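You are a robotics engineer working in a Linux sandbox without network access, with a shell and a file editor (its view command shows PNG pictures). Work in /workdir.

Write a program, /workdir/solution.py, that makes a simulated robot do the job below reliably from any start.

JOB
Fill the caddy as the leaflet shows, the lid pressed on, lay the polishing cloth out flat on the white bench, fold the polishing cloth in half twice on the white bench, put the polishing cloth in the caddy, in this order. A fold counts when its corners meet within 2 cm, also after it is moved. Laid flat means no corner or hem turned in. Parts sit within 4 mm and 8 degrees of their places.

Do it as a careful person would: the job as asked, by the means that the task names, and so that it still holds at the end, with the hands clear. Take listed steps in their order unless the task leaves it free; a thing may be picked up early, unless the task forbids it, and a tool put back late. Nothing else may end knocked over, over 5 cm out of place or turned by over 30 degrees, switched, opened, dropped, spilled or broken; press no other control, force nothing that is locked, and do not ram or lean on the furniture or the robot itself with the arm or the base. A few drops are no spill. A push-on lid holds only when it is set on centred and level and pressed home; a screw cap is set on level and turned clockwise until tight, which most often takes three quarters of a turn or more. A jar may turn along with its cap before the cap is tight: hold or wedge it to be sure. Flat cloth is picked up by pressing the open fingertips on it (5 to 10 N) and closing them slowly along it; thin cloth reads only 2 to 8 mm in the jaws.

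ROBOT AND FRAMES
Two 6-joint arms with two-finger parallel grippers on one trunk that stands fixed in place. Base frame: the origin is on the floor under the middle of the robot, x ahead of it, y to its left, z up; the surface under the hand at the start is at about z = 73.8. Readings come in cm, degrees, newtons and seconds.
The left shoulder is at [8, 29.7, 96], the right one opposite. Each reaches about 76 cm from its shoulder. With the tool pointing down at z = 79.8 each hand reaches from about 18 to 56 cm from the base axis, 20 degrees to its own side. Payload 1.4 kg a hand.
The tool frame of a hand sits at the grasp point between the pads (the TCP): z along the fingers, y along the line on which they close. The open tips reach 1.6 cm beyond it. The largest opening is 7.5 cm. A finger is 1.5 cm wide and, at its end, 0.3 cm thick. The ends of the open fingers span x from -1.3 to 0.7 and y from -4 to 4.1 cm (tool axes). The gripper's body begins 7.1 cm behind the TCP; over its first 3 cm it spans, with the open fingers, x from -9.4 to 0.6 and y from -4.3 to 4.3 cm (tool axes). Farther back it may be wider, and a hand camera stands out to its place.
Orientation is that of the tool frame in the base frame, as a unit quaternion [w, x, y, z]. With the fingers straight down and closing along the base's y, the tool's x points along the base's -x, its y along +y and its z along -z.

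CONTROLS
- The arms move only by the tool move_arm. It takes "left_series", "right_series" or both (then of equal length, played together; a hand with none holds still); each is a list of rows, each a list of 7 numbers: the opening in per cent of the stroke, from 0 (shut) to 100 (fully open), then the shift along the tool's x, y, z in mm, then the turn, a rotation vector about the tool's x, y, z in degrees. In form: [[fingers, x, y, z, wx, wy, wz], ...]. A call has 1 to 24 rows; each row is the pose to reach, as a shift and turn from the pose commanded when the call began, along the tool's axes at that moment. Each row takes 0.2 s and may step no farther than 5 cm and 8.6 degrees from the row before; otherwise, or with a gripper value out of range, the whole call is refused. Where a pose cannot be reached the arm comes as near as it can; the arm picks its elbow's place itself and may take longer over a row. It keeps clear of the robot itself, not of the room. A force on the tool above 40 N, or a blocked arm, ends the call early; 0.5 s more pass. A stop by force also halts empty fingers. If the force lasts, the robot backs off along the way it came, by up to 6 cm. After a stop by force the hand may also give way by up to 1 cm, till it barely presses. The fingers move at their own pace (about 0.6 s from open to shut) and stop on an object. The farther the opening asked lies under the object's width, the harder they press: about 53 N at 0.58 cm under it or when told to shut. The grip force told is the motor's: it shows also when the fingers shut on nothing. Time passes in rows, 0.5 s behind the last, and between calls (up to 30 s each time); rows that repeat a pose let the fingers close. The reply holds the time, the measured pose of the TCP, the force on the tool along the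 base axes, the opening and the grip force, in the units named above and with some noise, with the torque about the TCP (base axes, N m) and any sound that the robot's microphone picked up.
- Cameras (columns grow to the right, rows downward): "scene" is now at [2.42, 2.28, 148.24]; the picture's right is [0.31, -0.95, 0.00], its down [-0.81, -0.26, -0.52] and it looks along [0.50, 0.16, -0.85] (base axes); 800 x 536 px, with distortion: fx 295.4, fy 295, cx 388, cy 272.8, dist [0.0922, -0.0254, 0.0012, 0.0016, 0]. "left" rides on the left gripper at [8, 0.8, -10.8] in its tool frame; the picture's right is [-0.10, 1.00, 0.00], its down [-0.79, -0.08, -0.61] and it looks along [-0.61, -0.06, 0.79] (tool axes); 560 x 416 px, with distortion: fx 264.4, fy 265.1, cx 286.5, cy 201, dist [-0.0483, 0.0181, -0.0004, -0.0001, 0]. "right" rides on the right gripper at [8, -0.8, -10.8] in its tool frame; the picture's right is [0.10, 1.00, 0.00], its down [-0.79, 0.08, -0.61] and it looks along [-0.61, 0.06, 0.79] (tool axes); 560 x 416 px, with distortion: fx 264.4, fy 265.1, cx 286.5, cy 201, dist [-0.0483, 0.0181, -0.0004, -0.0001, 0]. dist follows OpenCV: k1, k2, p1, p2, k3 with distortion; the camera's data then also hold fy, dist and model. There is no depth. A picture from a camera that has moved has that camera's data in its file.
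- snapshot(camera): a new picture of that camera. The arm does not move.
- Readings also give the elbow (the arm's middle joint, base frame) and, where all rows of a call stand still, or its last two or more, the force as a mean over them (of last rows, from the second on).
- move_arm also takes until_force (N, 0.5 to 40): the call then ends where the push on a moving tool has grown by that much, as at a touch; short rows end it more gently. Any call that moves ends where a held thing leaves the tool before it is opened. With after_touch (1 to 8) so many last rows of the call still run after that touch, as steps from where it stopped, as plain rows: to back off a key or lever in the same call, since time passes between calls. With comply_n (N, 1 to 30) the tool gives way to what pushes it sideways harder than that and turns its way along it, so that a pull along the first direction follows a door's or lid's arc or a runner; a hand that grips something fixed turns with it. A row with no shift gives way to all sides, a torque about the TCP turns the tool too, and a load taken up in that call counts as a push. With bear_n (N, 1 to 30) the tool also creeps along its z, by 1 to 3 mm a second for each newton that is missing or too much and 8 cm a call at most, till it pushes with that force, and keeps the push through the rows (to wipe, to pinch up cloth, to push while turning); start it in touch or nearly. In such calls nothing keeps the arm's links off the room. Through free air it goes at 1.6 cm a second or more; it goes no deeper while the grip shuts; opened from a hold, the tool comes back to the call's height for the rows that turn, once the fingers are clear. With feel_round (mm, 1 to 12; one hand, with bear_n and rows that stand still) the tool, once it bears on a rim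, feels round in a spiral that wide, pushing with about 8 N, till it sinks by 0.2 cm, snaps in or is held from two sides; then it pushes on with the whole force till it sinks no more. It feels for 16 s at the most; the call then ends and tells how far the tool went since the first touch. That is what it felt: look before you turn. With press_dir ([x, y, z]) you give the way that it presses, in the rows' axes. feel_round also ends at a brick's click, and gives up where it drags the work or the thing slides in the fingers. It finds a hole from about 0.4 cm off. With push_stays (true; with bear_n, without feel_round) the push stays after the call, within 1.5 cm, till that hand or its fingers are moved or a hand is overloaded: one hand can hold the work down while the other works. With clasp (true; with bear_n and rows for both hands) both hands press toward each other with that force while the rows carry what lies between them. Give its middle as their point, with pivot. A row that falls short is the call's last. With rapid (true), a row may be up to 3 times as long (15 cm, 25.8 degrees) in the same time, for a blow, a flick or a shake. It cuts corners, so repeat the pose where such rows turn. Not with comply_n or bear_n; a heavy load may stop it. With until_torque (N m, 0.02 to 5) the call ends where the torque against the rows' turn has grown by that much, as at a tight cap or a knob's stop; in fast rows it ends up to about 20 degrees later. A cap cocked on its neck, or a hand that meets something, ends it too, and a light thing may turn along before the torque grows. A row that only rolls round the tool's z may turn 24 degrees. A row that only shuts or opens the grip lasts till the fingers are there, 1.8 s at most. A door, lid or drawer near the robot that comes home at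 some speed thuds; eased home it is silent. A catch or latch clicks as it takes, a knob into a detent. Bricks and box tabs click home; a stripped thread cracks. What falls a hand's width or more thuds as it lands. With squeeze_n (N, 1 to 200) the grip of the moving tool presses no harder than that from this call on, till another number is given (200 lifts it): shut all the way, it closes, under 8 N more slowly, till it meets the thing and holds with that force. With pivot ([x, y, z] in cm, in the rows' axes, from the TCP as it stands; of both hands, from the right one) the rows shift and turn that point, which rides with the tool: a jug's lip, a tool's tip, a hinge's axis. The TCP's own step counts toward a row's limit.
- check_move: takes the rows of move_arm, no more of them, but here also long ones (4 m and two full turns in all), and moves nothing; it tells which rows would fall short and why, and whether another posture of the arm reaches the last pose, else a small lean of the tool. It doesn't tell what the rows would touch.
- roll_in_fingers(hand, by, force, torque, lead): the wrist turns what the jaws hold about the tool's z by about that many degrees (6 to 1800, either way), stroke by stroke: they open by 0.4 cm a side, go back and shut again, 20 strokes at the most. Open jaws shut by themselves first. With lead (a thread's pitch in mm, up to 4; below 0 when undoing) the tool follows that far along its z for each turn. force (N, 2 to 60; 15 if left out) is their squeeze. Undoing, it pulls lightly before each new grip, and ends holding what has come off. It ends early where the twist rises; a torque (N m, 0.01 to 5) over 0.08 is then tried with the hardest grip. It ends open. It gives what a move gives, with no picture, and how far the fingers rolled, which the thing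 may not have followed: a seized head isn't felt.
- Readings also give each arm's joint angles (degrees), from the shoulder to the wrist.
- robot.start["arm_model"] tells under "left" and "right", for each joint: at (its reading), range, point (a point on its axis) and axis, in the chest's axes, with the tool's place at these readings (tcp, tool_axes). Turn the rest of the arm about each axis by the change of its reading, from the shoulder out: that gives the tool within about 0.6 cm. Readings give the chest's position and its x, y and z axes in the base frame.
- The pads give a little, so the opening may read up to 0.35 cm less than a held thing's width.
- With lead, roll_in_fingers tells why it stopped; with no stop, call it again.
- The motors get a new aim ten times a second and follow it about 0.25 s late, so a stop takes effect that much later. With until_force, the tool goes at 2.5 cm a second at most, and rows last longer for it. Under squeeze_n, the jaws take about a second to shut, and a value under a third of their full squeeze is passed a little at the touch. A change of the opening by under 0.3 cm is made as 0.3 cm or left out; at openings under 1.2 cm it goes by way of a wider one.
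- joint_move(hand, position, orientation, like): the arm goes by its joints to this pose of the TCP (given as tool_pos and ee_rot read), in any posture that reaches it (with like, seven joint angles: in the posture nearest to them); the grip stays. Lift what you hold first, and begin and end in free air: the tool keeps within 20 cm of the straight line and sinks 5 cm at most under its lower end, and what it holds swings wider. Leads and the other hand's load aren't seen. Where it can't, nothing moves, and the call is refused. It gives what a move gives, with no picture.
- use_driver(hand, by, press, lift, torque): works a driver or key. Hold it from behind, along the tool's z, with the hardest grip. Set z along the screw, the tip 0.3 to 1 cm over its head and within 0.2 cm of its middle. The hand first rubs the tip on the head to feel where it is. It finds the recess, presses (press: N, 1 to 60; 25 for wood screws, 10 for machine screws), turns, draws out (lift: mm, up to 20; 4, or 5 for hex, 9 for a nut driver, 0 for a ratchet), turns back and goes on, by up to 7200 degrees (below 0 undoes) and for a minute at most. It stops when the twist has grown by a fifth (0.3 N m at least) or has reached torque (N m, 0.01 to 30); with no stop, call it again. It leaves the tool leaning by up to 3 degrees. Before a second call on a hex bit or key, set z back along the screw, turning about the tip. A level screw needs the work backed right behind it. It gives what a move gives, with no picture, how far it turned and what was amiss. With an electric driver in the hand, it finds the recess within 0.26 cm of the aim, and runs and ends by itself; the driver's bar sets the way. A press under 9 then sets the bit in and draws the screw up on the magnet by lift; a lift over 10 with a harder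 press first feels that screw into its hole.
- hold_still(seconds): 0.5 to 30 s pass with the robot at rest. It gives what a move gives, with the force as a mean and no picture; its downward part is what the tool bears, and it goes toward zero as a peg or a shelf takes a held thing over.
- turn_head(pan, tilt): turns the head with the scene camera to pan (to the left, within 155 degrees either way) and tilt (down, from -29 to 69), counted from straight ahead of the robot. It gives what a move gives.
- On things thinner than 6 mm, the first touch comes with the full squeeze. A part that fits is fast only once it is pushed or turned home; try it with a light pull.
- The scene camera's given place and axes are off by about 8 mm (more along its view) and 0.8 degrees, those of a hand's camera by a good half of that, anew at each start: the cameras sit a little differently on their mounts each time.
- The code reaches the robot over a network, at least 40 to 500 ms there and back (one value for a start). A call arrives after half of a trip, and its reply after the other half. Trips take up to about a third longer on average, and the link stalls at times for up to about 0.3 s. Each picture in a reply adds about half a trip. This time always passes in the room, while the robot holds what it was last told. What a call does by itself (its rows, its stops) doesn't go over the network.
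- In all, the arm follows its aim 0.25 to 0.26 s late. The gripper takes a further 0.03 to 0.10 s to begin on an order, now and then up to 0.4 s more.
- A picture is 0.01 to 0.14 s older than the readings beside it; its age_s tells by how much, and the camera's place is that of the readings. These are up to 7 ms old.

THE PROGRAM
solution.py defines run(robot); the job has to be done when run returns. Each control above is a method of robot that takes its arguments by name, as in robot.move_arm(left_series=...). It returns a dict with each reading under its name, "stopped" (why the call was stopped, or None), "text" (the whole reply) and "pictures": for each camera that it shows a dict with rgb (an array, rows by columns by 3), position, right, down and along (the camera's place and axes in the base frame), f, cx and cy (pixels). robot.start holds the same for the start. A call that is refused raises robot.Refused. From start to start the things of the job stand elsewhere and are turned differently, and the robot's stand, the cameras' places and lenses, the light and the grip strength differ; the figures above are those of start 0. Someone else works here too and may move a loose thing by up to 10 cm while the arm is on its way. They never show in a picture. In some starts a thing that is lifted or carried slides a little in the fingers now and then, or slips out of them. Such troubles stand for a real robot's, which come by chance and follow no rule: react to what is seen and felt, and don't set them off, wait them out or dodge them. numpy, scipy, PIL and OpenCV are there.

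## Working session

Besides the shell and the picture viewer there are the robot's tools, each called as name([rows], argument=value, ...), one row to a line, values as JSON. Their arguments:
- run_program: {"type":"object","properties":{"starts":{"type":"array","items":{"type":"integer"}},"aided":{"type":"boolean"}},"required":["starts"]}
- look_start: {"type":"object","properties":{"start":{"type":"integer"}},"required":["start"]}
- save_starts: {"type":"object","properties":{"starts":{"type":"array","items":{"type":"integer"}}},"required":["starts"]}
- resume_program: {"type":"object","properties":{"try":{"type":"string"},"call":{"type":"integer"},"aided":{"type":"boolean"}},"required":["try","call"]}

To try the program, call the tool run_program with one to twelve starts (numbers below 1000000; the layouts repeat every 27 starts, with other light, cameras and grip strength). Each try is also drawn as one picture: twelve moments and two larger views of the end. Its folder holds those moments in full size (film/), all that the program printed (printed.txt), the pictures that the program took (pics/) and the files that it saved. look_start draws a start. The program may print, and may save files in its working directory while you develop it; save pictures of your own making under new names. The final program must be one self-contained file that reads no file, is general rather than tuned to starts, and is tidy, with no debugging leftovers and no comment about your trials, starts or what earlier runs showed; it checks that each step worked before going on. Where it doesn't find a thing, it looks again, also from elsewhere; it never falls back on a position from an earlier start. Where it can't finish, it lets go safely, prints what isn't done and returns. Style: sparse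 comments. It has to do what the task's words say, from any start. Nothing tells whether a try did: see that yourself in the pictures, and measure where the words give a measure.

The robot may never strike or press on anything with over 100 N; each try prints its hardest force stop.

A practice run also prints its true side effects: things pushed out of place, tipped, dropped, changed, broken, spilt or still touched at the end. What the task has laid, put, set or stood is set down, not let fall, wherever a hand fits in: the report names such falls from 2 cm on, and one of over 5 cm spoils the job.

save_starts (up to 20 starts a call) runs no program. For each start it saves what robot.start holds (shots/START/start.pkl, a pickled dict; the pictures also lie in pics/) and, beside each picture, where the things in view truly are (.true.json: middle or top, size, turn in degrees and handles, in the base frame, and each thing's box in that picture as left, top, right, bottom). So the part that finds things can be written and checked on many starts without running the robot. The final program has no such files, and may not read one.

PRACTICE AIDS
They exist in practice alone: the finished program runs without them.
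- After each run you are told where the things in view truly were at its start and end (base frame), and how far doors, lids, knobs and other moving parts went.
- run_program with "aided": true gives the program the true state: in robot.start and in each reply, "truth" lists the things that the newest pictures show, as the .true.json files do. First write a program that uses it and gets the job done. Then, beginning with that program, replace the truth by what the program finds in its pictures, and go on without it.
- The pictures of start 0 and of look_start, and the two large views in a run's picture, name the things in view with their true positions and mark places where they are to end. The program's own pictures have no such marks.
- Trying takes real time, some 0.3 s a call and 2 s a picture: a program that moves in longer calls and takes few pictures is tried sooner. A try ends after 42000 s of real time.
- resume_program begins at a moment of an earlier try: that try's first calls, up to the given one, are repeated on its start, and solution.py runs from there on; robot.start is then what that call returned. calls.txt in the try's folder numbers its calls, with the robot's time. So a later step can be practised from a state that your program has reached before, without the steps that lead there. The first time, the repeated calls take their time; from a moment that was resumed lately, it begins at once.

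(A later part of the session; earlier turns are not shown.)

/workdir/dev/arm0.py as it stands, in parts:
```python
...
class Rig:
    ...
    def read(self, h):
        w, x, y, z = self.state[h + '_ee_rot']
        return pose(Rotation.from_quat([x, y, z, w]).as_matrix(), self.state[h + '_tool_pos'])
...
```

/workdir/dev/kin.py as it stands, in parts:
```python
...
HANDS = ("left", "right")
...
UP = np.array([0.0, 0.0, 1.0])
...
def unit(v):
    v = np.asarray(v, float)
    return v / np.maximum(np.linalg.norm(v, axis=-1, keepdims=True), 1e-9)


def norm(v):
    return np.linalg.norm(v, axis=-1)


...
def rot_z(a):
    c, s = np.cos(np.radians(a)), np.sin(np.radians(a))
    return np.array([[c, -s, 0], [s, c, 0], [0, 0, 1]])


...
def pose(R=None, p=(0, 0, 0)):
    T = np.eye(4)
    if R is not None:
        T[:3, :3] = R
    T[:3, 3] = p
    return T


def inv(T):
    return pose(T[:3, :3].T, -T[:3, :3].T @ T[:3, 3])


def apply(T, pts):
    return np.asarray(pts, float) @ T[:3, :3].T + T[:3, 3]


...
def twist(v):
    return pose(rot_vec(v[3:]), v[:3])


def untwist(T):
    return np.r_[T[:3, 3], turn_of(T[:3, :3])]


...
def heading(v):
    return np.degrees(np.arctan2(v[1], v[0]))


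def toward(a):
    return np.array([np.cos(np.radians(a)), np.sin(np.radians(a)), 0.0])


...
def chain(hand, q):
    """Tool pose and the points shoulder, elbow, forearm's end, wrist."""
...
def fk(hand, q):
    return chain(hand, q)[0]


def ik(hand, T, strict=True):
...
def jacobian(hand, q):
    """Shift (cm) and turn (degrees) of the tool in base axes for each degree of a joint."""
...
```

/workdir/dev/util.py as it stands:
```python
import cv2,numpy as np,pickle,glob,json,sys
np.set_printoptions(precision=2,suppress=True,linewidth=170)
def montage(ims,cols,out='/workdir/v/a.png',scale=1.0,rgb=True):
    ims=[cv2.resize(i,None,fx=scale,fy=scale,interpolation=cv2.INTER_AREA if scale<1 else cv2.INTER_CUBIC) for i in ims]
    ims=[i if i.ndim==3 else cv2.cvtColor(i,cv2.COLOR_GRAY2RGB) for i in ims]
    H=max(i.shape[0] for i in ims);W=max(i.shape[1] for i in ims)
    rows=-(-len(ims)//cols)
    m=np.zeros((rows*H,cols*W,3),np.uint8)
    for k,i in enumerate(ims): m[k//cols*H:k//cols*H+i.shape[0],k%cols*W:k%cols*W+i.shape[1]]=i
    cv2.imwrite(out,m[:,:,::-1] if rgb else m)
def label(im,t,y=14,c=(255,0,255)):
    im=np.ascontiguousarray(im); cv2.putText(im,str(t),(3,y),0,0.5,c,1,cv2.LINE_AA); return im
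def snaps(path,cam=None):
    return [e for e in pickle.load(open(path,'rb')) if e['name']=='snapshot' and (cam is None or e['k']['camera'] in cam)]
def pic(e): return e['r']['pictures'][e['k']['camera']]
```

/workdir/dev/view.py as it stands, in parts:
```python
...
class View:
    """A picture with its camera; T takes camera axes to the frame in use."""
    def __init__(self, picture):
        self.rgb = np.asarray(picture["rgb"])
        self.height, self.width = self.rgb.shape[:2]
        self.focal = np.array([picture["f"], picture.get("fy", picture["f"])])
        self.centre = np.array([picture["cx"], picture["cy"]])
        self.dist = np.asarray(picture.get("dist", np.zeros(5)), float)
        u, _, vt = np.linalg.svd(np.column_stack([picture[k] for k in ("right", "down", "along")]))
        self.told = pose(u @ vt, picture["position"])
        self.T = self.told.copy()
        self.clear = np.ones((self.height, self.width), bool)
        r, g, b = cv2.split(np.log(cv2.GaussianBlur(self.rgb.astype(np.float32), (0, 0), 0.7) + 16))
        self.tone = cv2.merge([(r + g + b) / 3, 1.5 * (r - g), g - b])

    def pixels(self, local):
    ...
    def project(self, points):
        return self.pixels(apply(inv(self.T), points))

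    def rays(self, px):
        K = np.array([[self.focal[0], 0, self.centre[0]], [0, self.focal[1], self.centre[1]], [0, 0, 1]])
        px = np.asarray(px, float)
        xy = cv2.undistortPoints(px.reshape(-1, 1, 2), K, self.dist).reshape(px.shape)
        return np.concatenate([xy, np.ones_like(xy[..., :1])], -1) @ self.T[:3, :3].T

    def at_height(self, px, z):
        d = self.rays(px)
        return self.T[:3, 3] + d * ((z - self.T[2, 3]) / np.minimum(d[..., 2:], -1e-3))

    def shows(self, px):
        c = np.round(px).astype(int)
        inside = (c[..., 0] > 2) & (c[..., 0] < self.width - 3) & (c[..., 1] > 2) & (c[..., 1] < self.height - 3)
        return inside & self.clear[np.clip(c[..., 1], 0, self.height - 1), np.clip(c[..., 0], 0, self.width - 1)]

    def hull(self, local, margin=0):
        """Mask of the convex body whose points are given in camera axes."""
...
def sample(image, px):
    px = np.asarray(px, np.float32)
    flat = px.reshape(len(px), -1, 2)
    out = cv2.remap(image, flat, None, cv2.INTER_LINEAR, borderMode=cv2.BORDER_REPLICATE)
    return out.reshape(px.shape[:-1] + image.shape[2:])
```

View /workdir/v/a.png

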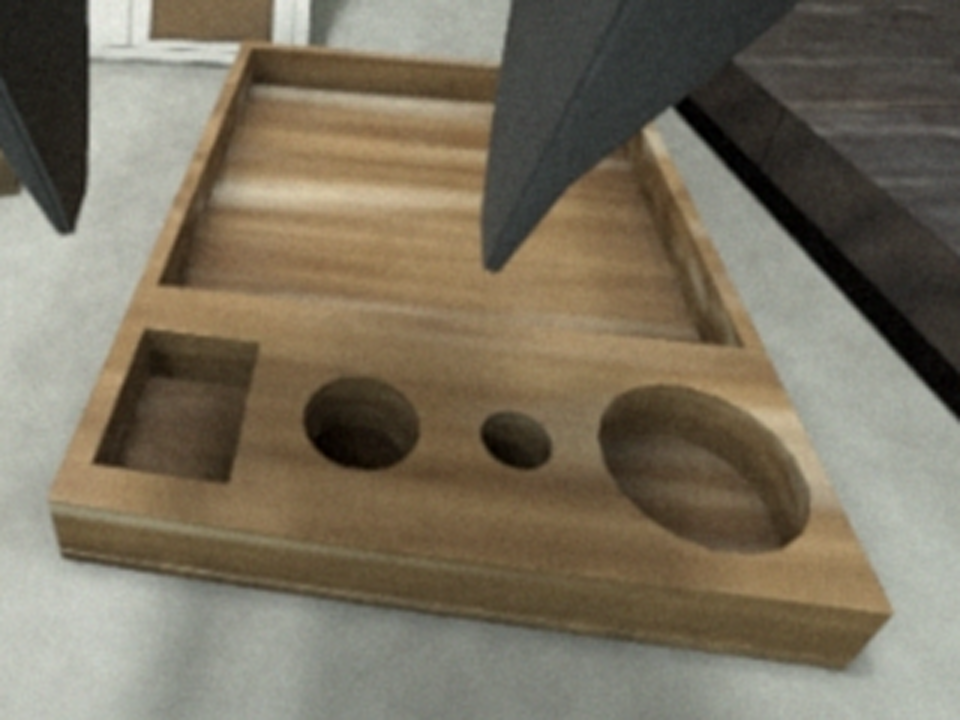

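View /workdir/v/b.png

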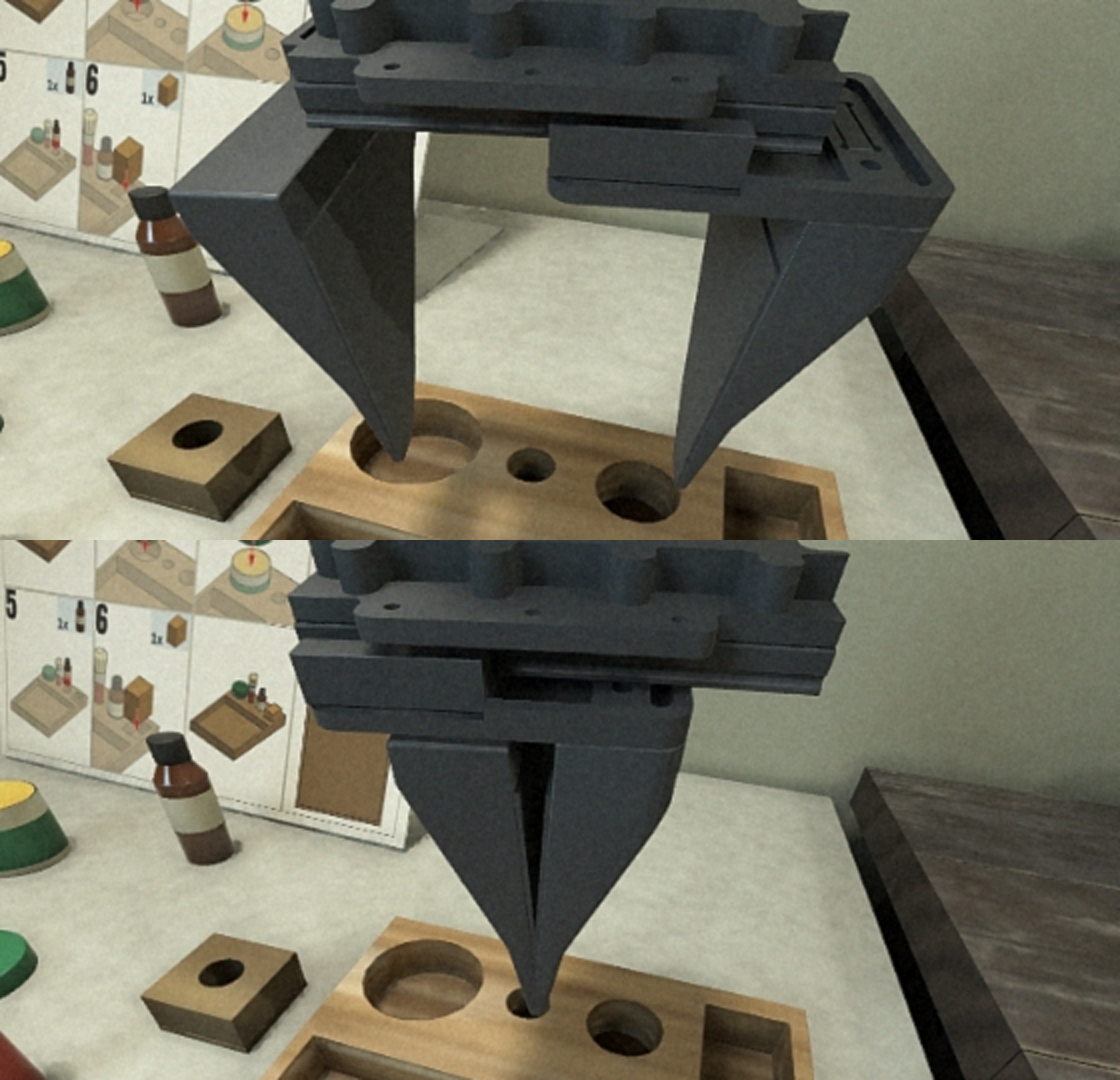

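```bash
cd /workdir; python3 - <<'E'
import sys; sys.path.insert(0,'/workdir/dev')
from util import *
exec(open('dev/kin.py').read()+open('dev/view.py').read())
S=snaps('runs/005_start1/log.pkl',('right','left'))
v=View(pic(S[2]))
def px(p):
    p=(np.array(p,float)+.5)/3-.5+[180,160]
    return np.array([559,415])-p
c=S[2]['truth']['caddy'];C=pose(rot_z(c['yaw']),[*c['centre'][:2],c['foot_top_z'][0]])
T0=inv(C)@v.told
P=np.array([[10.7,14.7,3],[-10.7,14.7,3],[10.7,-14.7,3],[10.7,14.7,0],[-10.7,14.7,0]])
U=px([[50,500],[893,613],[241,44],[61,557],[845,668]])
def f(x):
    v.T=T0@twist(x); return (v.project(P)-U).ravel()
s=optimize.least_squares(f,np.zeros(6));print(s.x,f(s.x))
print('tray',v.at_height(px([[158,285],[745,347],[250,50]]),3))
print('cork',v.at_height(px([[145,329],[259,343],[228,481],[94,461]]),3))
for n,p in dict(flask=[[304,415],[360,376],[419,425],[365,469]],brush=[[481,433],[510,410],[552,445],[520,469]],tin=[[599,425],[665,385],[809,505],[750,551],[760,425],[650,515]]).items():
    Q=v.at_height(px(p),3)[:,:2]
    s=optimize.least_squares(lambda x:norm(Q-x[:2])-x[2],[*Q.mean(0),1]);print(n,s.x)
# fingers
p=json.load(open('runs/003_start0/pics/015_right.json'));p['rgb']=v.rgb
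w=View(p)
L=pickle.load(open('runs/003_start0/log.pkl','rb'))
st=L[13][2]; q=st['right_ee_rot'];Tt=pose(Rotation.from_quat([*q[1:],q[0]]).as_matrix(),st['right_tool_pos'])
w.T=inv(Tt)@w.told; np.set_printoptions(precision=4);print(w.T);np.set_printoptions(precision=2)
def px2(p): return np.array([559,415])-((np.array(p,float)+.5)/2-.5)
for n,a,b,sg in [('Ltip',(398,461),(533,1016),1),('Louter',(170,192),(387,742),1),('Lridge',(277,198),(508,744),1),('Lknee',(366,405),(503,945),1),('Rtip',(682,487),(542,1016),-1),('Rknee',(724,436),(566,955),-1),('Rridge',(808,224),(556,744),-1),('Router',(932,228),(686,744),-1),('Rcorner',(955,190),(693,700),-1),('Rslide',(552,198),(316,722),-1),('Rmid',(880,302),(668,815),-1)]:
    a=px2(a);b=px2((b[0],b[1]-540))
    s=optimize.least_squares(lambda x:np.r_[w.project(x+[0,sg*3.745,0])-a,w.project(x)-b],[0,0,-2.]);print(n,s.x,s.fun)
# inner far edges on the plane y=+-3.745
for sg,pts in [(1,[(406,458),(414,420),(416,300),(415,135)]),(-1,[(677,482),(676,455),(683,380),(710,215)])]:
    d=w.rays(px2(pts));print(w.T[:3,3]+d*((sg*3.745-w.T[1,3])/d[:,1:2]))
for s in range(0,6):
    d=pickle.load(open(f'shots/{s}/start.pkl','rb'))
    for h in HANDS:
        q=d[h+'_ee_rot'];Tt=pose(Rotation.from_quat([*q[1:],q[0]]).as_matrix(),d[h+'_tool_pos'])
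        u=View(d['pictures'][h]);print(s,h,untwist(inv(Tt)@u.told),u.focal,u.centre)
E
```

```text
[-0.27 -0.25 -0.3   0.38  0.98 -1.01] [ 0.59  0.74 -0.41  0.71 -0.15  0.25 -0.83 -0.97  0.69 -0.73]
tray [[ 10.01   5.99   3.  ]
 [-10.09   5.97   3.  ]
 [ 10.06 -13.89   3.  ]]
cork [[ 9.87  8.18  3.  ]
 [ 6.01  8.2   3.  ]
 [ 6.04 13.44  3.  ]
 [ 9.86 13.39  3.  ]]
flask [ 2.52 10.8   1.7 ]
brush [-2.   10.82  1.03]
tin [-7.19 10.84  2.77]Traceback (most recent call last):
  File "<stdin>", line 25, in <module>
KeyError: 'right_ee_rot'
```

```bash
cd /workdir; python3 - <<'E'
import sys; sys.path.insert(0,'/workdir/dev')
from util import *
exec(open('dev/kin.py').read()+open('dev/view.py').read())
L=pickle.load(open('runs/003_start0/log.pkl','rb'))
w=View(L[13][2]['pictures']['right'])
st=L[12][2]; q=st['right_ee_rot'];Tt=pose(Rotation.from_quat([*q[1:],q[0]]).as_matrix(),st['right_tool_pos'])
w.T=inv(Tt)@w.told; np.set_printoptions(precision=4);print(w.T);np.set_printoptions(precision=2)
def px2(p): return np.array([559,415])-((np.array(p,float)+.5)/2-.5)
for n,a,b,sg in [('Ltip',(398,461),(533,1016),1),('Louter',(170,192),(387,742),1),('Lridge',(277,198),(508,744),1),('Lknee',(366,405),(503,945),1),('Rtip',(682,487),(542,1016),-1),('Rknee',(724,436),(566,955),-1),('Rridge',(808,224),(556,744),-1),('Router',(932,228),(686,744),-1),('Rcorner',(955,190),(693,700),-1),('Rslide',(552,198),(316,722),-1),('Rmid',(880,302),(668,815),-1)]:
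    a=px2(a);b=px2((b[0],b[1]-540))
    s=optimize.least_squares(lambda x:np.r_[w.project(x+[0,sg*3.745,0])-a,w.project(x)-b],[0,0,-2.]);print(n,s.x,s.fun)
for sg,pts in [(1,[(406,458),(414,420),(416,300),(415,135)]),(-1,[(677,482),(676,455),(683,380),(710,215)])]:
    d=w.rays(px2(pts));print(w.T[:3,3]+d*((sg*3.745-w.T[1,3])/d[:,1:2]))
for s in range(0,4):
    d=pickle.load(open(f'shots/{s}/start.pkl','rb'))
    for h in HANDS:
        q=d[h+'_ee_rot'];Tt=pose(Rotation.from_quat([*q[1:],q[0]]).as_matrix(),d[h+'_tool_pos'])
        u=View(d['pictures'][h]);print(s,h,untwist(inv(Tt)@u.told),u.focal,u.centre)
E
```

```text
[[  0.0973  -0.7859  -0.6107   7.931 ]
 [  0.9953   0.0772   0.0593  -0.7552]
 [  0.0006  -0.6135   0.7897 -10.9391]
 [  0.       0.       0.       1.    ]]
Ltip [0.22 0.33 1.08] [ 0.08 -0.91 -0.07  0.9 ]
Louter [ 0.21  2.55 -6.56] [ 0.02 -0.43 -0.02  0.42]
Lridge [ 0.34  0.57 -6.65] [-0.04  0.96  0.05 -0.93]
Lknee [-0.94  1.25 -0.13] [-0.19  2.59  0.19 -2.54]
Rtip [0.24 0.08 1.09] [ 0.01 -0.12 -0.01  0.12]
Rknee [ 0.02 -0.47 -1.12] [-0.17  2.18  0.17 -2.21]
Rridge [ 0.46 -0.18 -6.74] [-0.08  1.18  0.06 -1.21]
Router [ 0.12 -2.17 -6.65] [-0.13  1.94  0.12 -1.97]
Rcorner [ 0.12 -2.14 -7.29] [-0.21  3.37  0.2  -3.46]
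Rslide [ 0.26  3.64 -6.81] [-0.07  1.45  0.05 -1.49]
Rmid [-0.06 -2.16 -5.15] [-0.22  3.01  0.2  -3.05]
[[ 0.28  3.75  0.71]
 [-0.8   3.75  0.43]
 [-2.9   3.75 -2.03]
 [-5.2   3.75 -5.26]]
[[-0.5  -3.75  2.  ]
 [-1.39 -3.75  1.91]
 [-3.02 -3.75  0.4 ]
 [-4.99 -3.75 -3.69]]
0 left [  7.9    0.71 -10.77 -28.38 -31.44  91.69] [264.4 265.1] [286.5 201. ]
0 right [  7.9   -0.75 -10.94 -30.55 -27.74  81.16] [264.4 265.1] [286.5 201. ]
1 left [  7.9    0.69 -10.76 -28.56 -31.45  91.69] [264.4 265.1] [286.5 201. ]
1 right [  7.9   -0.78 -10.93 -30.61 -27.79  81.  ] [264.4 265.1] [286.5 201. ]
2 left [  7.91   0.69 -10.77 -28.31 -31.34  91.73] [264.4 265.1] [286.5 201. ]
2 right [  7.9   -0.78 -10.94 -30.49 -27.77  81.09] [264.4 265.1] [286.5 201. ]
3 left [  7.91   0.69 -10.78 -28.42 -31.31  91.63] [264.4 265.1] [286.5 201. ]
3 right [  7.92  -0.77 -10.94 -30.6  -27.67  81.05] [264.4 265.1] [286.5 201. ]
```

```bash
cd /workdir; python3 - <<'E'
s=open('dev/view.py').read()
s=s.replace('''        r, g, b = cv2.split(np.log(cv2.GaussianBlur(self.rgb.astype(np.float32), (0, 0), 0.7) + 16))
        self.tone = cv2.merge([(r + g + b) / 3, 1.5 * (r - g), g - b])
''','''        self.smooth = cv2.GaussianBlur(self.rgb.astype(np.float32), (0, 0), 0.6)
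''')
open('dev/view.py','w').write(s)
E
cat > dev/shapes.py <<'E'


# ---------------------------------------------------------------- shapes and edge fitting

def stroke(points, step, closed=False):
    """Points and directions along a polyline."""
    points = np.asarray(points, float)
    P, D = [], []
    for a, b in zip(points, np.roll(points, -1, 0)[:None if closed else -1]):
        n = max(1, int(round(norm(b - a) / step)))
        P.append(a + (np.arange(n)[:, None] + 0.5) / n * (b - a))
        D.append(np.tile(unit(b - a), (n, 1)))
    return np.vstack(P), np.vstack(D)


def ring(centre, radius, n):
    a = (np.arange(n) + 0.5) * 2 * np.pi / n
    c, s = np.cos(a), np.sin(a)
    return np.c_[c, s, 0 * a] * radius + centre, np.c_[-s, c, 0 * a]


def rectangle(centre, half):
    return np.array([[-1, -1, 0], [1, -1, 0], [1, 1, 0], [-1, 1, 0]]) * np.r_[half[:2], 0] + centre


def joined(parts):
    return np.vstack([p for p, _ in parts]), np.vstack([d for _, d in parts])


class Lathe:
    """A round body standing on its origin, from (radius, height) pairs."""

    def __init__(self, profile, rims):
        self.profile = np.array(profile, float)
        self.rims = rims
        self.radius, self.height = self.profile.max(0)
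        self.corners = np.vstack([ring([0, 0, z], r, 16)[0] for r, z in self.profile])

    def width(self, z):
        return 2 * np.interp(z, self.profile[:, 1], self.profile[:, 0])

    def inside(self, p):
        z = p[..., 2]
        return (z > 0.03) & (z < self.height - 0.03) & (norm(p[..., :2]) < self.width(z) / 2 - 0.03)

    def edges(self, eye):
        parts = [ring([0, 0, z], r, int(12 + 10 * r)) for r, z in self.profile[self.rims]]
        for (r0, z0), (r1, z1) in zip(self.profile, self.profile[1:]):
            c = (r0 + (r1 - r0) / (z1 - z0) * (eye[2] - z0)) / max(norm(eye[:2]), 1e-6)
            if z1 - z0 > 0.25 and abs(c) < 1:
                for side in (-1, 1):
                    d = toward(heading(eye) + side * np.degrees(np.arccos(c)))
                    parts.append(stroke([d * r0 + UP * z0, d * r1 + UP * z1], 0.25))
        P, D = joined(parts)
        way = P[:, None] + unit(eye - P)[:, None] * np.geomspace(0.15, 10, 18)[:, None]
        seen = ~self.inside(way).any(1)
        return P[seen], D[seen]


class Box:
    def __init__(self, size, step=0.35, top=()):
        self.half = np.array(size, float) / 2
        self.height, self.radius = size[2], norm(self.half[:2])
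        self.step, self.top = step, list(top)
        self.corners = np.vstack([rectangle([0, 0, z], self.half) for z in (0, self.height)])

    def edges(self, eye):
        middle = UP * self.half[2]
        eye = eye - middle
        parts = list(self.top) if eye[2] > self.half[2] else []
        for k in range(3):
            i, j = (k + 1) % 3, (k + 2) % 3
            for a, b in ((-1, -1), (-1, 1), (1, -1), (1, 1)):
                if a * eye[i] > self.half[i] or b * eye[j] > self.half[j]:
                    ends = np.zeros((2, 3))
                    ends[:, i], ends[:, j], ends[:, k] = a, b, (-0.94, 0.94)
                    parts.append(stroke(ends * self.half + middle, self.step))
        return joined(parts)


class Wire:
    def __init__(self, parts):
        self.parts = joined(parts)

    def edges(self, eye):
        return self.parts


def contrast(a, b):
    """Colour step between two sides of an edge, nearly free of the light's level."""
    level = (a + b).mean(-1, keepdims=True) / 2 + 25
    d = (b - a) / level
    mean = (a + b) / 2 / level
    light = (d * mean).sum(-1) / np.maximum((mean * mean).sum(-1), 1e-3)
    return np.hypot(d.mean(-1), 1.6 * norm(d - light[..., None] * mean))


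def edge_pixels(view, shape, T):
    """Visible edge points of a shape at T (camera axes): points, pixels, normals."""
    P, D = shape.edges(inv(T)[:3, 3])
    local = apply(T, P)
    px = view.pixels(local)
    along = unit(view.pixels(apply(T, P + 0.02 * D)) - px)
    seen = view.shows(px) & (local[:, 2] > 1)
    return P[seen], px[seen], np.c_[-along[seen, 1], along[seen, 0]]


def seek_edges(view, px, normal, reach):
    """Distance along each normal to the likeliest edge, and that edge's strength."""
    steps = np.arange(-reach - 2, reach + 2.01, 0.5)
    along = np.c_[normal[:, 1], -normal[:, 0]]
    grid = (px[:, None, None] + steps[:, None, None] * normal[:, None, None]
            + np.array([-1.5, 0, 1.5])[:, None] * along[:, None, None])
    line = sample(view.smooth, grid).mean(2)
    slope = norm(line[:, 4:] - line[:, :-4])
    low, mid, high = slope[:, :-2], slope[:, 1:-1], slope[:, 2:]
    strength = contrast(line[:, :-6], line[:, 6:]) * ((mid >= low) & (mid > high))
    at = steps[3:-3] + 0.25 * np.clip((high - low) / np.maximum(2 * mid - low - high, 1e-6), -1, 1)
    strength *= view.shows(px[:, None] + at[..., None] * normal[:, None])
    best = np.argmax(np.sqrt(np.clip(strength - 0.04, 0, 0.5)) * np.exp(-(at / reach) ** 2), 1)
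    rows = np.arange(len(px))
    return at[rows, best], strength[rows, best]


class Fit:
    def __init__(self, x, information, support, counts):
        self.x, self.information, self.support, self.counts = x, information, support, counts


def fit_edges(items, place, spread, reaches=(8, 5, 3, 2, 2), start=None):
    """Fits the parameters x of place(x), the poses of the items (view, shape) in camera axes."""
    spread = np.asarray(spread, float)
    x = np.zeros(len(spread)) if start is None else np.array(start, float)
    prior = np.diag(spread ** -2.0)
    for reach in reaches:
        marks = []
        for (view, shape), T in zip(items, place(x)):
            P, px, normal = edge_pixels(view, shape, T)
            d, strength = seek_edges(view, px, normal, reach) if len(P) else (np.zeros(0), np.zeros(0))
            marks.append((view, P, px + d[:, None] * normal, normal, np.clip((strength - 0.04) / 0.12, 0, 1)))

        def misses(y):
            return np.concatenate([((view.pixels(apply(T, P)) - goal) * normal).sum(1)
                                   for (view, P, goal, normal, _), T in zip(marks, place(y))])

        trust = np.concatenate([m[4] for m in marks])
        r = misses(x)
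        J = np.column_stack([(misses(x + 0.01 * e) - r) / 0.01 for e in np.eye(len(x))])
        step = np.zeros(len(x))
        for scale in (reach * 0.8, reach * 0.5, reach * 0.35, reach * 0.35):
            w = trust / (1 + ((r + J @ step) / scale) ** 2) ** 2
            information = J.T @ (w[:, None] * J) / 2.0
            step = -np.linalg.solve(information + prior, J.T @ (w * r) / 2.0 + prior @ x)
        x = x + step
    counts = [len(m[1]) for m in marks]
    good = np.split(trust * (np.abs(r + J @ step) < 1.0), np.cumsum(counts)[:-1])
    return Fit(x, information, [g.sum() / max(len(g), 8) for g in good], counts)


def edge_maps(view):
    """Edge strength across eight directions."""
    if not hasattr(view, "maps"):
        soft = cv2.GaussianBlur(view.smooth, (0, 0), 0.8)
        gx, gy = (cv2.Sobel(soft, cv2.CV_32F, *o, scale=0.2) for o in ((1, 0), (0, 1)))
        raw = []
        for a in np.arange(8) * np.pi / 8:
            g = gx * np.float32(np.cos(a)) + gy * np.float32(np.sin(a))
            raw.append(contrast(soft - g, soft + g))
        view.maps = []
        for k in range(8):
            m = np.clip((raw[k] - 1.2 * raw[(k + 4) % 8] - 0.03) / 0.2, 0, 1).astype(np.float32)
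            m = cv2.GaussianBlur(cv2.dilate(m * view.clear, np.ones((3, 3), np.uint8)), (0, 0), 1.0)
            view.maps.append(np.where(view.clear, m, 0.25))
        view.maps = np.array(view.maps, np.float32)
    return view.maps


def best_shift(view, shape, T, reach):
    """The shift in the picture that lays most of the shape's edges on edges, and its score."""
    _, px, normal = edge_pixels(view, shape, T)
    if len(px) < 8:
        return np.zeros(2), 0.0
    maps = np.pad(edge_maps(view), ((0, 0), (reach, reach), (reach, reach)), constant_values=0.25)
    kinds = np.round(np.arctan2(normal[:, 1], normal[:, 0]) / (np.pi / 8)).astype(int) % 8
    size = 2 * reach + 1
    score = sum(maps[k, y:y + size, x:x + size] for k, (x, y) in zip(kinds, np.round(px).astype(int))) / len(px)
    y, x = np.unravel_index(np.argmax(score), score.shape)
    return np.array([x - reach, y - reach], float), float(score[y, x])
E
cat > dev/cal1.py <<'E'
import sys,time; sys.path.insert(0,'/workdir/dev')
from util import *
exec(''.join(open(f'/workdir/dev/{n}.py').read() for n in ('kin','view','shapes')))
G=dict(tx=-7.19,ty=10.8,tr=2.77,bx=-2.0,by=10.8,br=1.03,fx=2.52,fy=10.8,fr=1.7,cx=7.94,cy=10.8,cw=1.93,ch=2.62,ry=-4,rw=10.0,rh=10.0,W=21.4,H=29.4,Z=3.0)
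def caddy(g):
    Z=g['Z']
    top=[ring([g['tx'],g['ty'],Z],g['tr'],44),ring([g['bx'],g['by'],Z],g['br'],22),ring([g['fx'],g['fy'],Z],g['fr'],32),
         stroke(rectangle([g['cx'],g['cy'],Z],[g['cw'],g['ch']]),0.44,True),stroke(rectangle([0,g['ry'],Z],[g['rw'],g['rh']]),1.0,True)]
    return Box([g['W'],g['H'],Z],0.8,top)
def toolpose(st,h):
    q=st[h+'_ee_rot'];return pose(Rotation.from_quat([*q[1:],q[0]]).as_matrix(),st[h+'_tool_pos'])
def gmask(v,M,gap):
    m=np.zeros_like(v.clear)
    for s in (1,-1):
        P=np.array([[.3,0,1.6],[-1.2,0,1.4],[.3,.4,1.5],[.3,2.4,-5.5],[.3,2.4,-7.5],[-5.5,0,-4],[-5.5,0,-7.5],[.3,0,-7.5]])
        P[:,1]=s*(P[:,1]+gap/2); m|=v.hull(apply(inv(M),P),10)
    m[305:]|=True
    return m
def draw(v,shape,T,im,c=(255,0,255)):
    _,px,_=edge_pixels(v,shape,T)
    for p in np.round(px).astype(int): im[p[1],p[0]]=c;im[p[1]+1,p[0]]=c
if __name__=='__main__':
  sh=caddy(G);out=[];ims=[]
  for s in (0,1,3,5):
    for e in snaps(f'runs/005_start{s}/log.pkl',('right','left')):
        h=e['k']['camera'];v=View(pic(e));Tt=toolpose(e['state'],h);M=inv(Tt)@v.told
        v.clear=~gmask(v,M,7.5)
        c=e['truth']['caddy'];C=pose(rot_z(c['yaw']),[*c['centre'][:2],c['foot_top_z'][0]])
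        T0=inv(v.told)@C
        t=time.time();best=None
        for roll in (-4,0,4):
            T1=pose(rot_z(roll))@T0
            d,sc=best_shift(v,sh,T1,30)
            x0=np.r_[0,0,0,np.degrees(-d[1]/265),np.degrees(d[0]/265),roll]
            f=fit_edges([(v,sh)],lambda x:[twist(x)@T0],[1.5]*3+[4]*3,(12,9,6,4,3,2,2),x0)
            if best is None or f.support[0]>best.support[0]: best=f
        f=best;T=twist(f.x)@T0
        true=C@inv(T)@inv(M)
        out.append(dict(s=s,h=h,q=ik(h,Tt,False),Tt=Tt,M=M,T=T,C=C,sup=f.support[0],n=f.counts[0],info=f.information,e=e))
        if s in (1,3) and len(out)%2: print(s,h,out[-1]['q'].round(0),'sup %.2f'%f.support[0],f.counts[0],'dp',true[:3,3]-Tt[:3,3],'rot(tool)',untwist(inv(Tt)@true)[3:],'%.1fs'%(time.time()-t))
        im=v.rgb.copy();draw(v,sh,T,im);ims.append(label(im[::-1,::-1],'%.2f'%f.support[0]))
  pickle.dump(out,open('v/cal1.pkl','wb'))
  print(np.array([o['sup'] for o in out]))
  montage(ims[2::13],3,scale=0.85)
E
python3 dev/cal1.py
```

```text
1 right [ 8. 28. 88. 57. -1. 10.] sup 0.89 288 dp [-0.28  0.08  0.  ] rot(tool) [-0.21  0.49 -1.67] 0.3s
1 right [ 13.  -1. 129.  20.  -1.   3.] sup 0.92 350 dp [-0.34  0.02 -0.13] rot(tool) [-0.24  0.52 -1.75] 0.3s
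1 right [11. 42. 68. 81.  1. -9.] sup 0.93 272 dp [ 0.05 -0.09  0.01] rot(tool) [-0.7   0.2  -1.34] 0.3s
1 right [-13.  10. 116.  39.  21. -47.] sup 0.88 349 dp [-0.18  0.02 -0.03] rot(tool) [-0.45 -0.07 -1.55] 0.3s
1 right [ -3.   9. 115.  36.   9. -19.] sup 0.86 320 dp [-0.22 -0.02 -0.12] rot(tool) [-0.71  0.26 -1.64] 0.3s
1 right [-19.  14. 110.  46.  21. -58.] sup 0.87 311 dp [-0.14  0.02  0.  ] rot(tool) [-0.4  -0.22 -1.52] 0.3s
1 right [  5.  48.  56.  79.   1. -13.] sup 0.95 293 dp [-0.05 -0.18 -0.06] rot(tool) [-0.67 -0.05 -1.25] 0.3s
1 left [-49.  28.  93.  29.  -8.   7.] sup 0.87 364 dp [-0.11  0.9  -0.42] rot(tool) [-2.94  1.29 -0.58] 0.3s
1 left [-63.  54.  38.  71.  14. -47.] sup 0.95 302 dp [-0.52  0.64 -0.49] rot(tool) [-2.35 -1.96 -0.32] 0.3s
3 right [ 12.  12. 115.  32. -22.  45.] sup 0.96 234 dp [ 0.74 -0.44 -0.47] rot(tool) [1.08 1.22 1.53] 0.3s
3 right [  1.   8. 121.  34.  -7.  22.] sup 0.98 215 dp [ 0.6   0.25 -0.46] rot(tool) [-0.08  1.51  1.92] 0.2s
3 right [ -2. -27. 151.  25.  -1.   4.] sup 0.84 230 dp [ 0.25  0.13 -0.  ] rot(tool) [-1.26  2.15  1.51] 0.2s
3 right [ -6.  -7. 134.  34.   7. -17.] sup 0.84 233 dp [0.59 0.91 0.02] rot(tool) [-1.31  2.22  3.06] 0.3s
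3 right [-3. 41. 73. 76.  0. -9.] sup 0.98 181 dp [ 0.54  0.39 -0.31] rot(tool) [-1.5   0.7   2.58] 0.2s
3 right [  4.  16. 110.  39. -13.  37.] sup 0.97 229 dp [ 0.67 -0.27 -0.5 ] rot(tool) [0.61 1.48 1.96] 0.2s
3 right [ -2.  -8. 135.  38.   9. -21.] sup 0.98 251 dp [ 0.34  0.71 -0.41] rot(tool) [-1.27  0.81  2.75] 0.2s
3 left [-70.  59.  27.  79.  18. -58.] sup 0.71 338 dp [ 0.51  0.6  -0.81] rot(tool) [-2.99 -0.51 -1.84] 0.3s
3 left [-56.  51.  50.  46.  -5.   2.] sup 0.86 324 dp [ 0.79  0.08 -0.62] rot(tool) [-0.69  2.27 -2.37] 0.3s
3 left [-46.  18. 105.  26.  -9.   9.] sup 0.91 360 dp [ 0.68 -0.13 -0.58] rot(tool) [-0.29  1.6  -2.49] 0.3s
[0.97 0.98 0.99 0.87 0.82 0.78 0.99 0.95 0.81 0.8  0.98 0.99 0.98 0.98 0.71 0.76 0.83 0.98 0.99 0.89 0.89 0.87 0.92 0.9  0.93 0.84 0.88 0.89 0.86 0.87 0.87 0.96 0.95
 0.87 0.87 0.86 0.95 0.89 0.96 0.98 0.98 0.79 0.84 0.99 0.84 0.85 0.98 0.95 0.97 0.93 0.98 0.75 0.71 0.87 0.86 0.88 0.91 0.83 0.91 0.87 0.93 0.78 0.94 0.85 0.9  0.94
 0.9  0.63 0.85 0.68 0.82 0.94 0.98 0.9  0.96 0.86]
```

View /workdir/v/a.png

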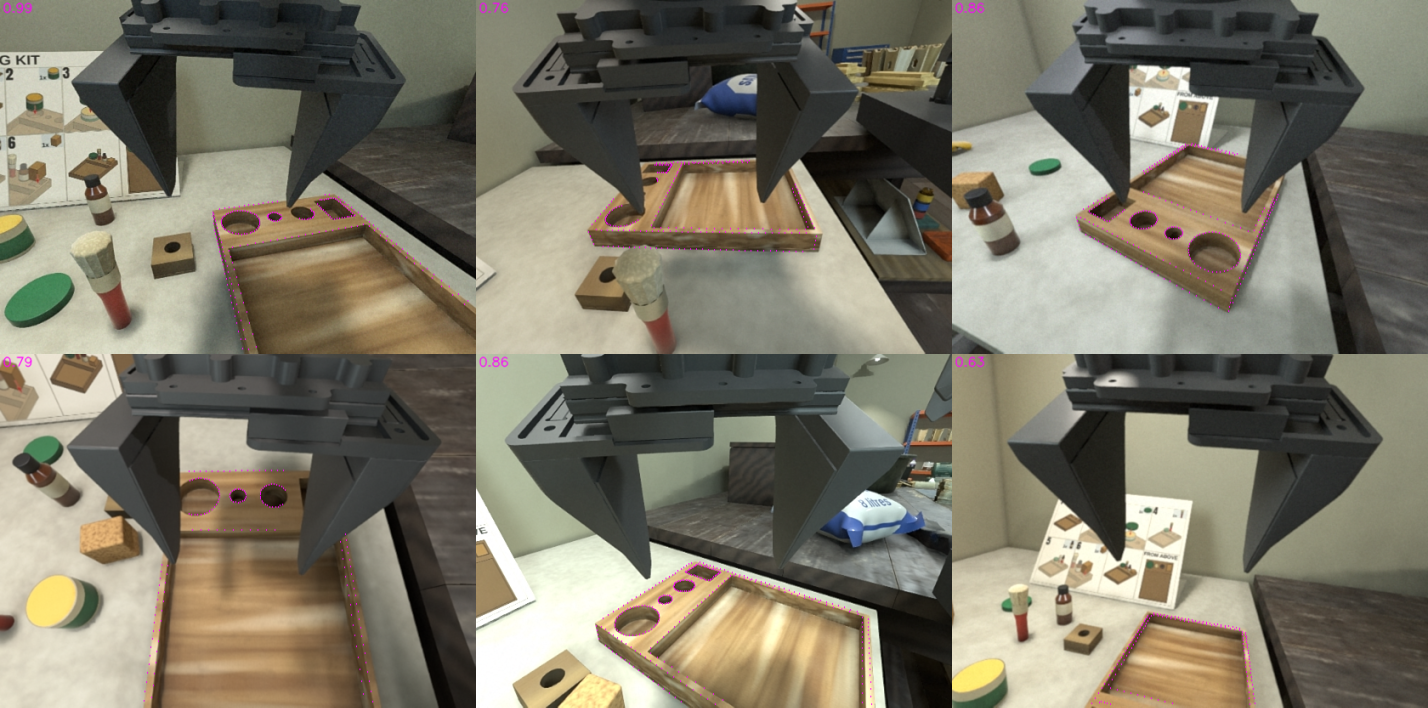

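```bash
cd /workdir; cat > dev/cal2.py <<'E'
import sys; sys.path.insert(0,'/workdir/dev')
from cal1 import *
O=pickle.load(open('v/cal1.pkl','rb'))
keys=[k for k in G if k not in ('H',)]
for it in range(2):
    Hs=np.zeros((len(keys),)*2);gs=np.zeros(len(keys))
    shs=[caddy({**G,k:G[k]+1e-3}) for k in keys];sh=caddy(G)
    for o in O:
        v=View(pic(o['e']));v.clear=~gmask(v,o['M'],7.5)
        f=fit_edges([(v,sh)],lambda x:[twist(x)@o['T']],[3]*3+[9]*3,(3,2));o['T']=T=twist(f.x)@o['T'];o['info']=f.information
        eye=inv(T)[:3,3];P0,_=sh.edges(eye)
        seen=v.shows(v.pixels(apply(T,P0)))&(apply(T,P0)[:,2]>1)
        P,px,n=edge_pixels(v,sh,T);d,st=seek_edges(v,px,n,2)
        w=np.clip((st-.04)/.12,0,1)/(1+(d/.7)**2)**2
        try: Js=np.column_stack([((v.pixels(apply(T,s.edges(eye)[0][seen]))-px)*n).sum(1)/1e-3 for s in shs])
        except Exception as ex: continue
        Jp=np.column_stack([((v.pixels(apply(twist(1e-3*e)@T,P))-px)*n).sum(1)/1e-3 for e in np.eye(6)])
        W=np.sqrt(w)[:,None];Js*=W;Jp*=W;d=d*W[:,0]
        Q=np.linalg.qr(Jp)[0];Js-=Q@(Q.T@Js)
        Hs+=Js.T@Js;gs+=Js.T@d
    dx=np.linalg.solve(Hs+1e-6*np.eye(len(keys)),gs)
    for k,d in zip(keys,dx): G[k]+=d
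print({k:round(float(v),3) for k,v in G.items()})
pickle.dump(O,open('v/cal2.pkl','wb'))
E
python3 dev/cal2.py
cat > dev/cal3.py <<'E'
import sys; sys.path.insert(0,'/workdir/dev')
from cal1 import *
O=pickle.load(open('v/cal2.pkl','rb'))
def grav(h,q):
    T,pts=chain(h,q);u=toward(q[0])
    hand=pts[3]+T[:3,2]*6
    ms=[(1.2,(pts[0]+pts[1])/2+0*hand),(1.0,(pts[1]+pts[2])/2),(0.8,(pts[2]+pts[3])/2),(0.9,hand)]
    J=jacobian(h,q);at=[None,pts[0],pts[1],pts[2],pts[3]]
    t=np.zeros(6)
    for j in (1,2,3,4):
        t[j]=sum(np.cross(p-at[j],-UP*m*0.0981)@J[3:,j] for m,p in ms[j-1:])
    return t
for o in O: o['g']=grav(o['h'],o['q'])
starts=[0,1,3,5]
def res(x,mode,raw=False):
    R=[];k=x[:4] if mode else np.zeros(4)
    for o in O:
        y=x[4+starts.index(o['s'])*28:][:28];a=y[4+12*(o['h']=='left'):][:12]
        C=o['C']@pose(rot_z(y[3]),y[:3])
        cam=fk(o['h'],o['q']+a[:6]+np.r_[0,k,0]*o['g'])@o['M']@twist(a[6:])
        meas=C@inv(o['T'])
        R.append(untwist(inv(cam@inv(o['M']))@meas@inv(o['M'])))
    R=np.array(R)
    if raw: return R
    sp=np.r_[[1]*4,np.tile(np.r_[.03,.03,.03,.3,np.tile([2]*6+[.3]*3+[.4]*3,2)],4)]
    return np.r_[(R/[.1,.1,.1,.2,.2,.2]).ravel(),x/sp]
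for mode in (0,1):
    s=optimize.least_squares(res,np.zeros(4+4*28),args=(mode,),max_nfev=5)
    R=res(s.x,mode,True);print(mode,s.x[:4],R.std(0))
for i in range(4): print(s.x[4+i*28:][:28][4:].reshape(2,12))
for o,r in zip(O,R):
    if o['s']==3 and o['h']=='right':
        Rt=o['Tt'][:3,:3]
        dq=np.linalg.solve(jacobian(o['h'],o['q']),np.r_[Rt@r[:3],Rt@r[3:]])
        print(r,dq,(o['q']-ik(o['h'],o['e']['aim'][o['h']],False)).round(1),o['g'][3:5])
E
python3 dev/cal3.py
```

```text
{'tx': -7.202, 'ty': 10.81, 'tr': 2.797, 'bx': -1.996, 'by': 10.807, 'br': 0.986, 'fx': 2.507, 'fy': 10.813, 'fr': 1.697, 'cx': 7.914, 'cy': 10.818, 'cw': 1.949, 'ch': 2.653, 'ry': -4.004, 'rw': 10.013, 'rh': 10.014, 'W': 21.407, 'H': 29.4, 'Z': 2.939}
0 [0. 0. 0. 0.] [0.24 0.24 0.35 0.5  0.4  0.35]
1 [-0.01 -0.05  0.29 -0.72] [0.24 0.23 0.34 0.51 0.4  0.35]
[[-0.01  1.99 -3.44  4.54 -2.1  -2.66  0.07 -0.81  0.31  0.5   0.09 -0.28]
 [-1.56 -1.41  1.56 -3.84  1.8   2.3  -0.79 -0.34 -0.47  0.02  0.24  0.83]]
[[-0.17  0.24  0.57 -0.25  0.61 -1.75 -0.02 -0.01 -0.19  0.04  0.02 -0.17]
 [-0.96  0.44  0.04  0.35  3.26 -1.37  0.08 -0.47 -0.5   0.09  0.36  0.06]]
[[-0.58  1.07 -0.55  1.52  0.93  1.59  0.26  0.4   0.66 -0.23  0.07  0.09]
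 [-0.13  1.64 -0.31  1.05  0.59 -2.    0.67  0.65  0.34 -0.35  0.38 -0.22]]
[[ 0.19 -0.54  1.41 -0.03  1.04 -3.38 -0.25  0.28  0.51 -0.35 -0.02 -0.29]
 [ 0.31  1.13  0.09  1.26  0.13  0.48 -0.08 -0.21 -0.7  -0.28  0.32  0.34]]
[-0.   -0.05  0.26  0.23 -0.29  0.06] [-0.04  0.29  0.25 -0.6  -0.35  0.  ] [ 0.5  0.2 -1.   2.4  1.9  0.1] [0.5  0.18]
[ 0.03  0.07 -0.01  0.33 -0.36  0.07] [ 0.27 -0.32  0.46 -0.42 -0.43  0.33] [ 1.6  0.9 -1.2  1.5  0.6  1. ] [0.17 0.01]
[ 0.18  0.19  0.19  0.01 -0.27 -0.08] [ 0.48 -0.01  0.63 -0.82 -0.27  0.35] [ 1.8  2.1 -1.6  2.2  1.6  0.8] [0.46 0.06]
[-0.15 -0.34 -0.75 -0.6   1.2  -1.13] [-0.75  1.26 -3.23  3.09  0.61 -1.9 ] [1.6 0.3 0.1 0.6 0.7 0.5] [-0.35 -0.02]
[ 0.24 -0.28 -0.12 -0.58  0.4  -0.6 ] [-1.29 -0.45  0.16  0.63  1.28 -1.69] [ 2.1  2.1 -2.3  2.6  1.1  1.7] [0.77 0.01]
[-0.05  0.32 -0.11  0.21 -0.5   0.12] [ 0.5   0.01 -0.45 -0.   -0.24  0.64] [ 1.4  0.8 -0.7  1.   0.5 -0.3] [-0.39 -0.05]
[-0.22  0.23 -0.03  0.05  0.98  0.68] [ 0.78  1.02 -1.28  1.09 -0.58  1.31] [ 1.4  1.4 -1.5  2.4  0.5  0.9] [ 0.46 -0.06]
[-0.15  0.08 -0.2  -0.26  0.35 -0.62] [ 0.1   0.44 -1.05  0.97  0.24 -0.53] [ 1.4  0.8 -0.7  1.2  1.5 -0.1] [ 0.03 -0.01]
[-0.12 -0.05 -0.18 -0.1  -0.42  0.39] [-0.15 -0.09 -0.34  0.04  0.14  0.25] [ 0.7  0.4 -0.4  0.8  1.9  0.2] [-0.26 -0.  ]
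[-0.1  -0.11 -0.17  0.03 -0.39  0.54] [-0.16  0.04 -0.53  0.11  0.07  0.36] [ 1.   0.9 -1.1  0.9  1.9  0.2] [-0.4   0.04]
[ 0.02 -0.01  0.21  0.13 -0.18  0.16] [ 0.02  0.17  0.28 -0.52 -0.22  0.16] [ 1.1  2.4 -2.3  2.9  1.7  0.2] [0.39 0.11]
[ 0.03 -0.03  0.19  0.03  0.02  0.12] [ 0.06  0.28  0.08 -0.39 -0.05  0.18] [ 1.6  2.  -1.4  1.6  0.4  1.5] [ 0.41 -0.18]
[ 0.1  -0.06  0.35  0.22 -0.31  0.28] [-0.1   0.08  0.86 -1.3  -0.07  0.24] [ 1.4  1.2 -1.2  1.6  1.7  0.7] [ 0.38 -0.08]
[ 0.08  0.06  0.43  0.26 -0.28  0.02] [ 0.35  0.18  0.97 -1.57 -0.26  0.42] [ 2.1  1.6 -2.   2.8  0.2  1.4] [ 0.48 -0.08]
```

```bash
cd /workdir; cat > dev/cal3b.py <<'E'
src=open('/workdir/dev/cal3.py').read().split('starts=[0')[0]
exec(src)
starts=[0,1,3,5]
def res(x,mode,raw=False):
    R=[];k=x[:4]*(mode>0);b=x[4:8]*(mode>1)
    for o in O:
        y=x[8+starts.index(o['s'])*28:][:28];a=y[4+12*(o['h']=='left'):][:12]
        C=o['C']@pose(rot_z(y[3]),y[:3])
        cam=fk(o['h'],o['q']+a[:6]+np.r_[0,k,0]*o['g']+np.r_[0,b,0]*np.tanh(o['g']/0.05))@o['M']@twist(a[6:])
        meas=C@inv(o['T'])
        R.append(untwist(inv(cam@inv(o['M']))@meas@inv(o['M'])))
    R=np.array(R)
    if raw: return R
    sp=np.r_[[1]*8,np.tile(np.r_[.03,.03,.03,.3,np.tile([2]*6+[.3]*3+[.4]*3,2)],4)]
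    Z=R/[.1,.1,.1,.2,.2,.2];n=norm(Z)[:,None];Z=Z/n*np.sqrt(2*9*np.log1p(n*n/18))
    return np.r_[Z.ravel(),x/sp]
for mode in (0,1,2):
    s=optimize.least_squares(res,np.zeros(8+4*28),args=(mode,),max_nfev=10)
    R=res(s.x,mode,True);print(mode,s.x[:8],np.median(abs(R),0)*1.48,s.cost)
for i in range(4): print(s.x[8+i*28:][:28][4:].reshape(2,12))
M0={h:np.median([untwist(o['M']) for o in O if o['h']==h],0) for h in HANDS};print(M0)
for i,(o,r) in enumerate(zip(O,R)):
    if norm(r[:3])>0.35: print(i,o['s'],o['h'],r,'%.2f'%o['sup'],o['n'],pic(o['e'])['age_s'],(untwist(o['M'])-M0[o['h']])[:3])
E
python3 dev/cal3b.py
```

```text
0 [0. 0. 0. 0. 0. 0. 0. 0.] [0.13 0.15 0.18 0.19 0.23 0.18] 549.9391433355457
1 [-0.02  0.02  0.25 -0.76 -0.    0.    0.    0.  ] [0.13 0.14 0.16 0.21 0.23 0.18] 540.2069444906941
2 [-0.02  0.14 -0.08 -0.39  0.26 -0.75  0.17 -0.08] [0.12 0.14 0.16 0.23 0.21 0.19] 534.7178917402452
[[ 0.03  1.88 -2.78  3.52 -1.85 -2.94 -0.   -0.51  0.04  0.37 -0.05 -0.19]
 [-1.7  -1.36  1.36 -4.14  1.98  2.48 -0.6  -0.28 -0.49  0.04  0.14  0.52]]
[[-0.17  0.11  0.18 -0.16  0.61 -1.85 -0.01 -0.04 -0.17  0.08 -0.02 -0.1 ]
 [-0.96  0.42 -0.25  0.24  3.28 -1.46  0.09 -0.41 -0.52  0.13  0.33  0.12]]
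[[-0.52  1.09 -1.02  1.5   0.83  1.78  0.25  0.29  0.69 -0.33  0.1   0.03]
 [-0.08  1.67 -0.97  1.13  0.66 -2.1   0.58  0.5   0.4  -0.27  0.33 -0.11]]
[[-0.22 -0.18  0.53  0.2   1.24 -3.56 -0.06  0.32  0.68 -0.16 -0.14 -0.27]
 [ 0.4   0.9  -0.04  1.2   0.11  1.05  0.05 -0.21 -0.71 -0.25  0.18  0.15]]
{'left': array([  7.91,   0.69, -10.78, -28.44, -31.41,  91.78]), 'right': array([  7.91,  -0.77, -10.94, -30.6 , -27.73,  81.06])}
1 0 right [ 0.41 -0.32  0.08  0.86  0.61  0.28] 0.98 243 0.114 [-0.08  0.04 -0.14]
2 0 right [-0.72  0.54 -0.53 -1.27 -0.93  0.35] 0.99 255 0.093 [ 0.04 -0.06  0.05]
3 0 right [ 0.22 -0.41  0.25 -0.22  0.09  0.02] 0.87 261 0.102 [ 0.03  0.   -0.01]
5 0 right [-0.74  0.61 -0.44  0.72  1.52  1.05] 0.78 198 0.088 [ 0.01  0.01 -0.02]
8 0 right [-0.65  0.32  1.09  1.92  0.18  1.38] 0.81 204 0.089 [ 0.03 -0.    0.01]
9 0 right [-0.5   0.5   1.13  1.88  0.23  1.25] 0.80 210 0.084 [ 0.03  0.02 -0.02]
14 0 left [-0.21  0.22 -0.28 -0.26  0.37 -0.51] 0.71 344 0.086 [-0.01  0.02 -0.01]
15 0 left [-0.01 -0.52 -0.59 -0.86 -0.47  0.06] 0.76 244 0.115 [-0.   -0.    0.03]
16 0 left [ 0.06 -0.03 -0.46  0.33 -0.16  0.27] 0.83 313 0.091 [-0.01  0.    0.02]
17 0 left [ 0.18 -0.02  0.46  0.06  0.21  0.07] 0.98 306 0.115 [ 0.02 -0.01 -0.03]
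18 0 left [ 0.1  -0.07  0.39 -0.13 -0.25  0.19] 0.99 292 0.091 [-0.01  0.04  0.  ]
41 3 right [-0.11 -0.38 -0.8  -0.64  1.53 -1.21] 0.79 175 0.021 [-0.01 -0.09 -0.05]
42 3 right [ 0.2  -0.3  -0.21 -0.68  0.49 -0.7 ] 0.84 230 0.015 [ 0.07 -0.03 -0.06]
51 3 right [ 0.06  0.05  0.34  0.22 -0.22 -0.08] 0.75 257 0.046 [ 0.01 -0.02  0.02]
55 3 left [-0.41  0.37 -0.69  0.92  0.76  0.08] 0.88 296 0.04 [ 0.    0.04 -0.01]
57 5 right [-0.14  0.11  0.62 -0.2  -0.43  0.05] 0.83 119 0.111 [-0.01 -0.02 -0.02]
59 5 right [ 0.36  0.66  0.13  1.64 -0.74 -0.16] 0.87 154 0.097 [ 0.03 -0.02 -0.01]
61 5 right [ 0.08  0.91  0.27  1.17 -0.2  -0.08] 0.78 135 0.095 [-0.02  0.02  0.  ]
63 5 right [-0.15  0.62 -0.28  1.15  0.21 -0.24] 0.85 183 0.099 [ 0.    0.05 -0.02]
67 5 right [ 1.44 -0.02 -1.54 -0.67 -1.4   0.65] 0.63 149 0.106 [-0.01  0.01  0.01]
68 5 right [-0.05 -0.38  0.37 -0.96 -0.17  0.34] 0.85 290 0.093 [ 0.02  0.03 -0.01]
69 5 right [ 0.29  0.03 -0.86  0.93 -0.07  0.79] 0.68 230 0.113 [-0.04 -0.01 -0.  ]
75 5 left [ 0.27 -0.2   0.21 -0.23 -0.17 -0.11] 0.86 276 0.085 [-0.   -0.    0.02]
```

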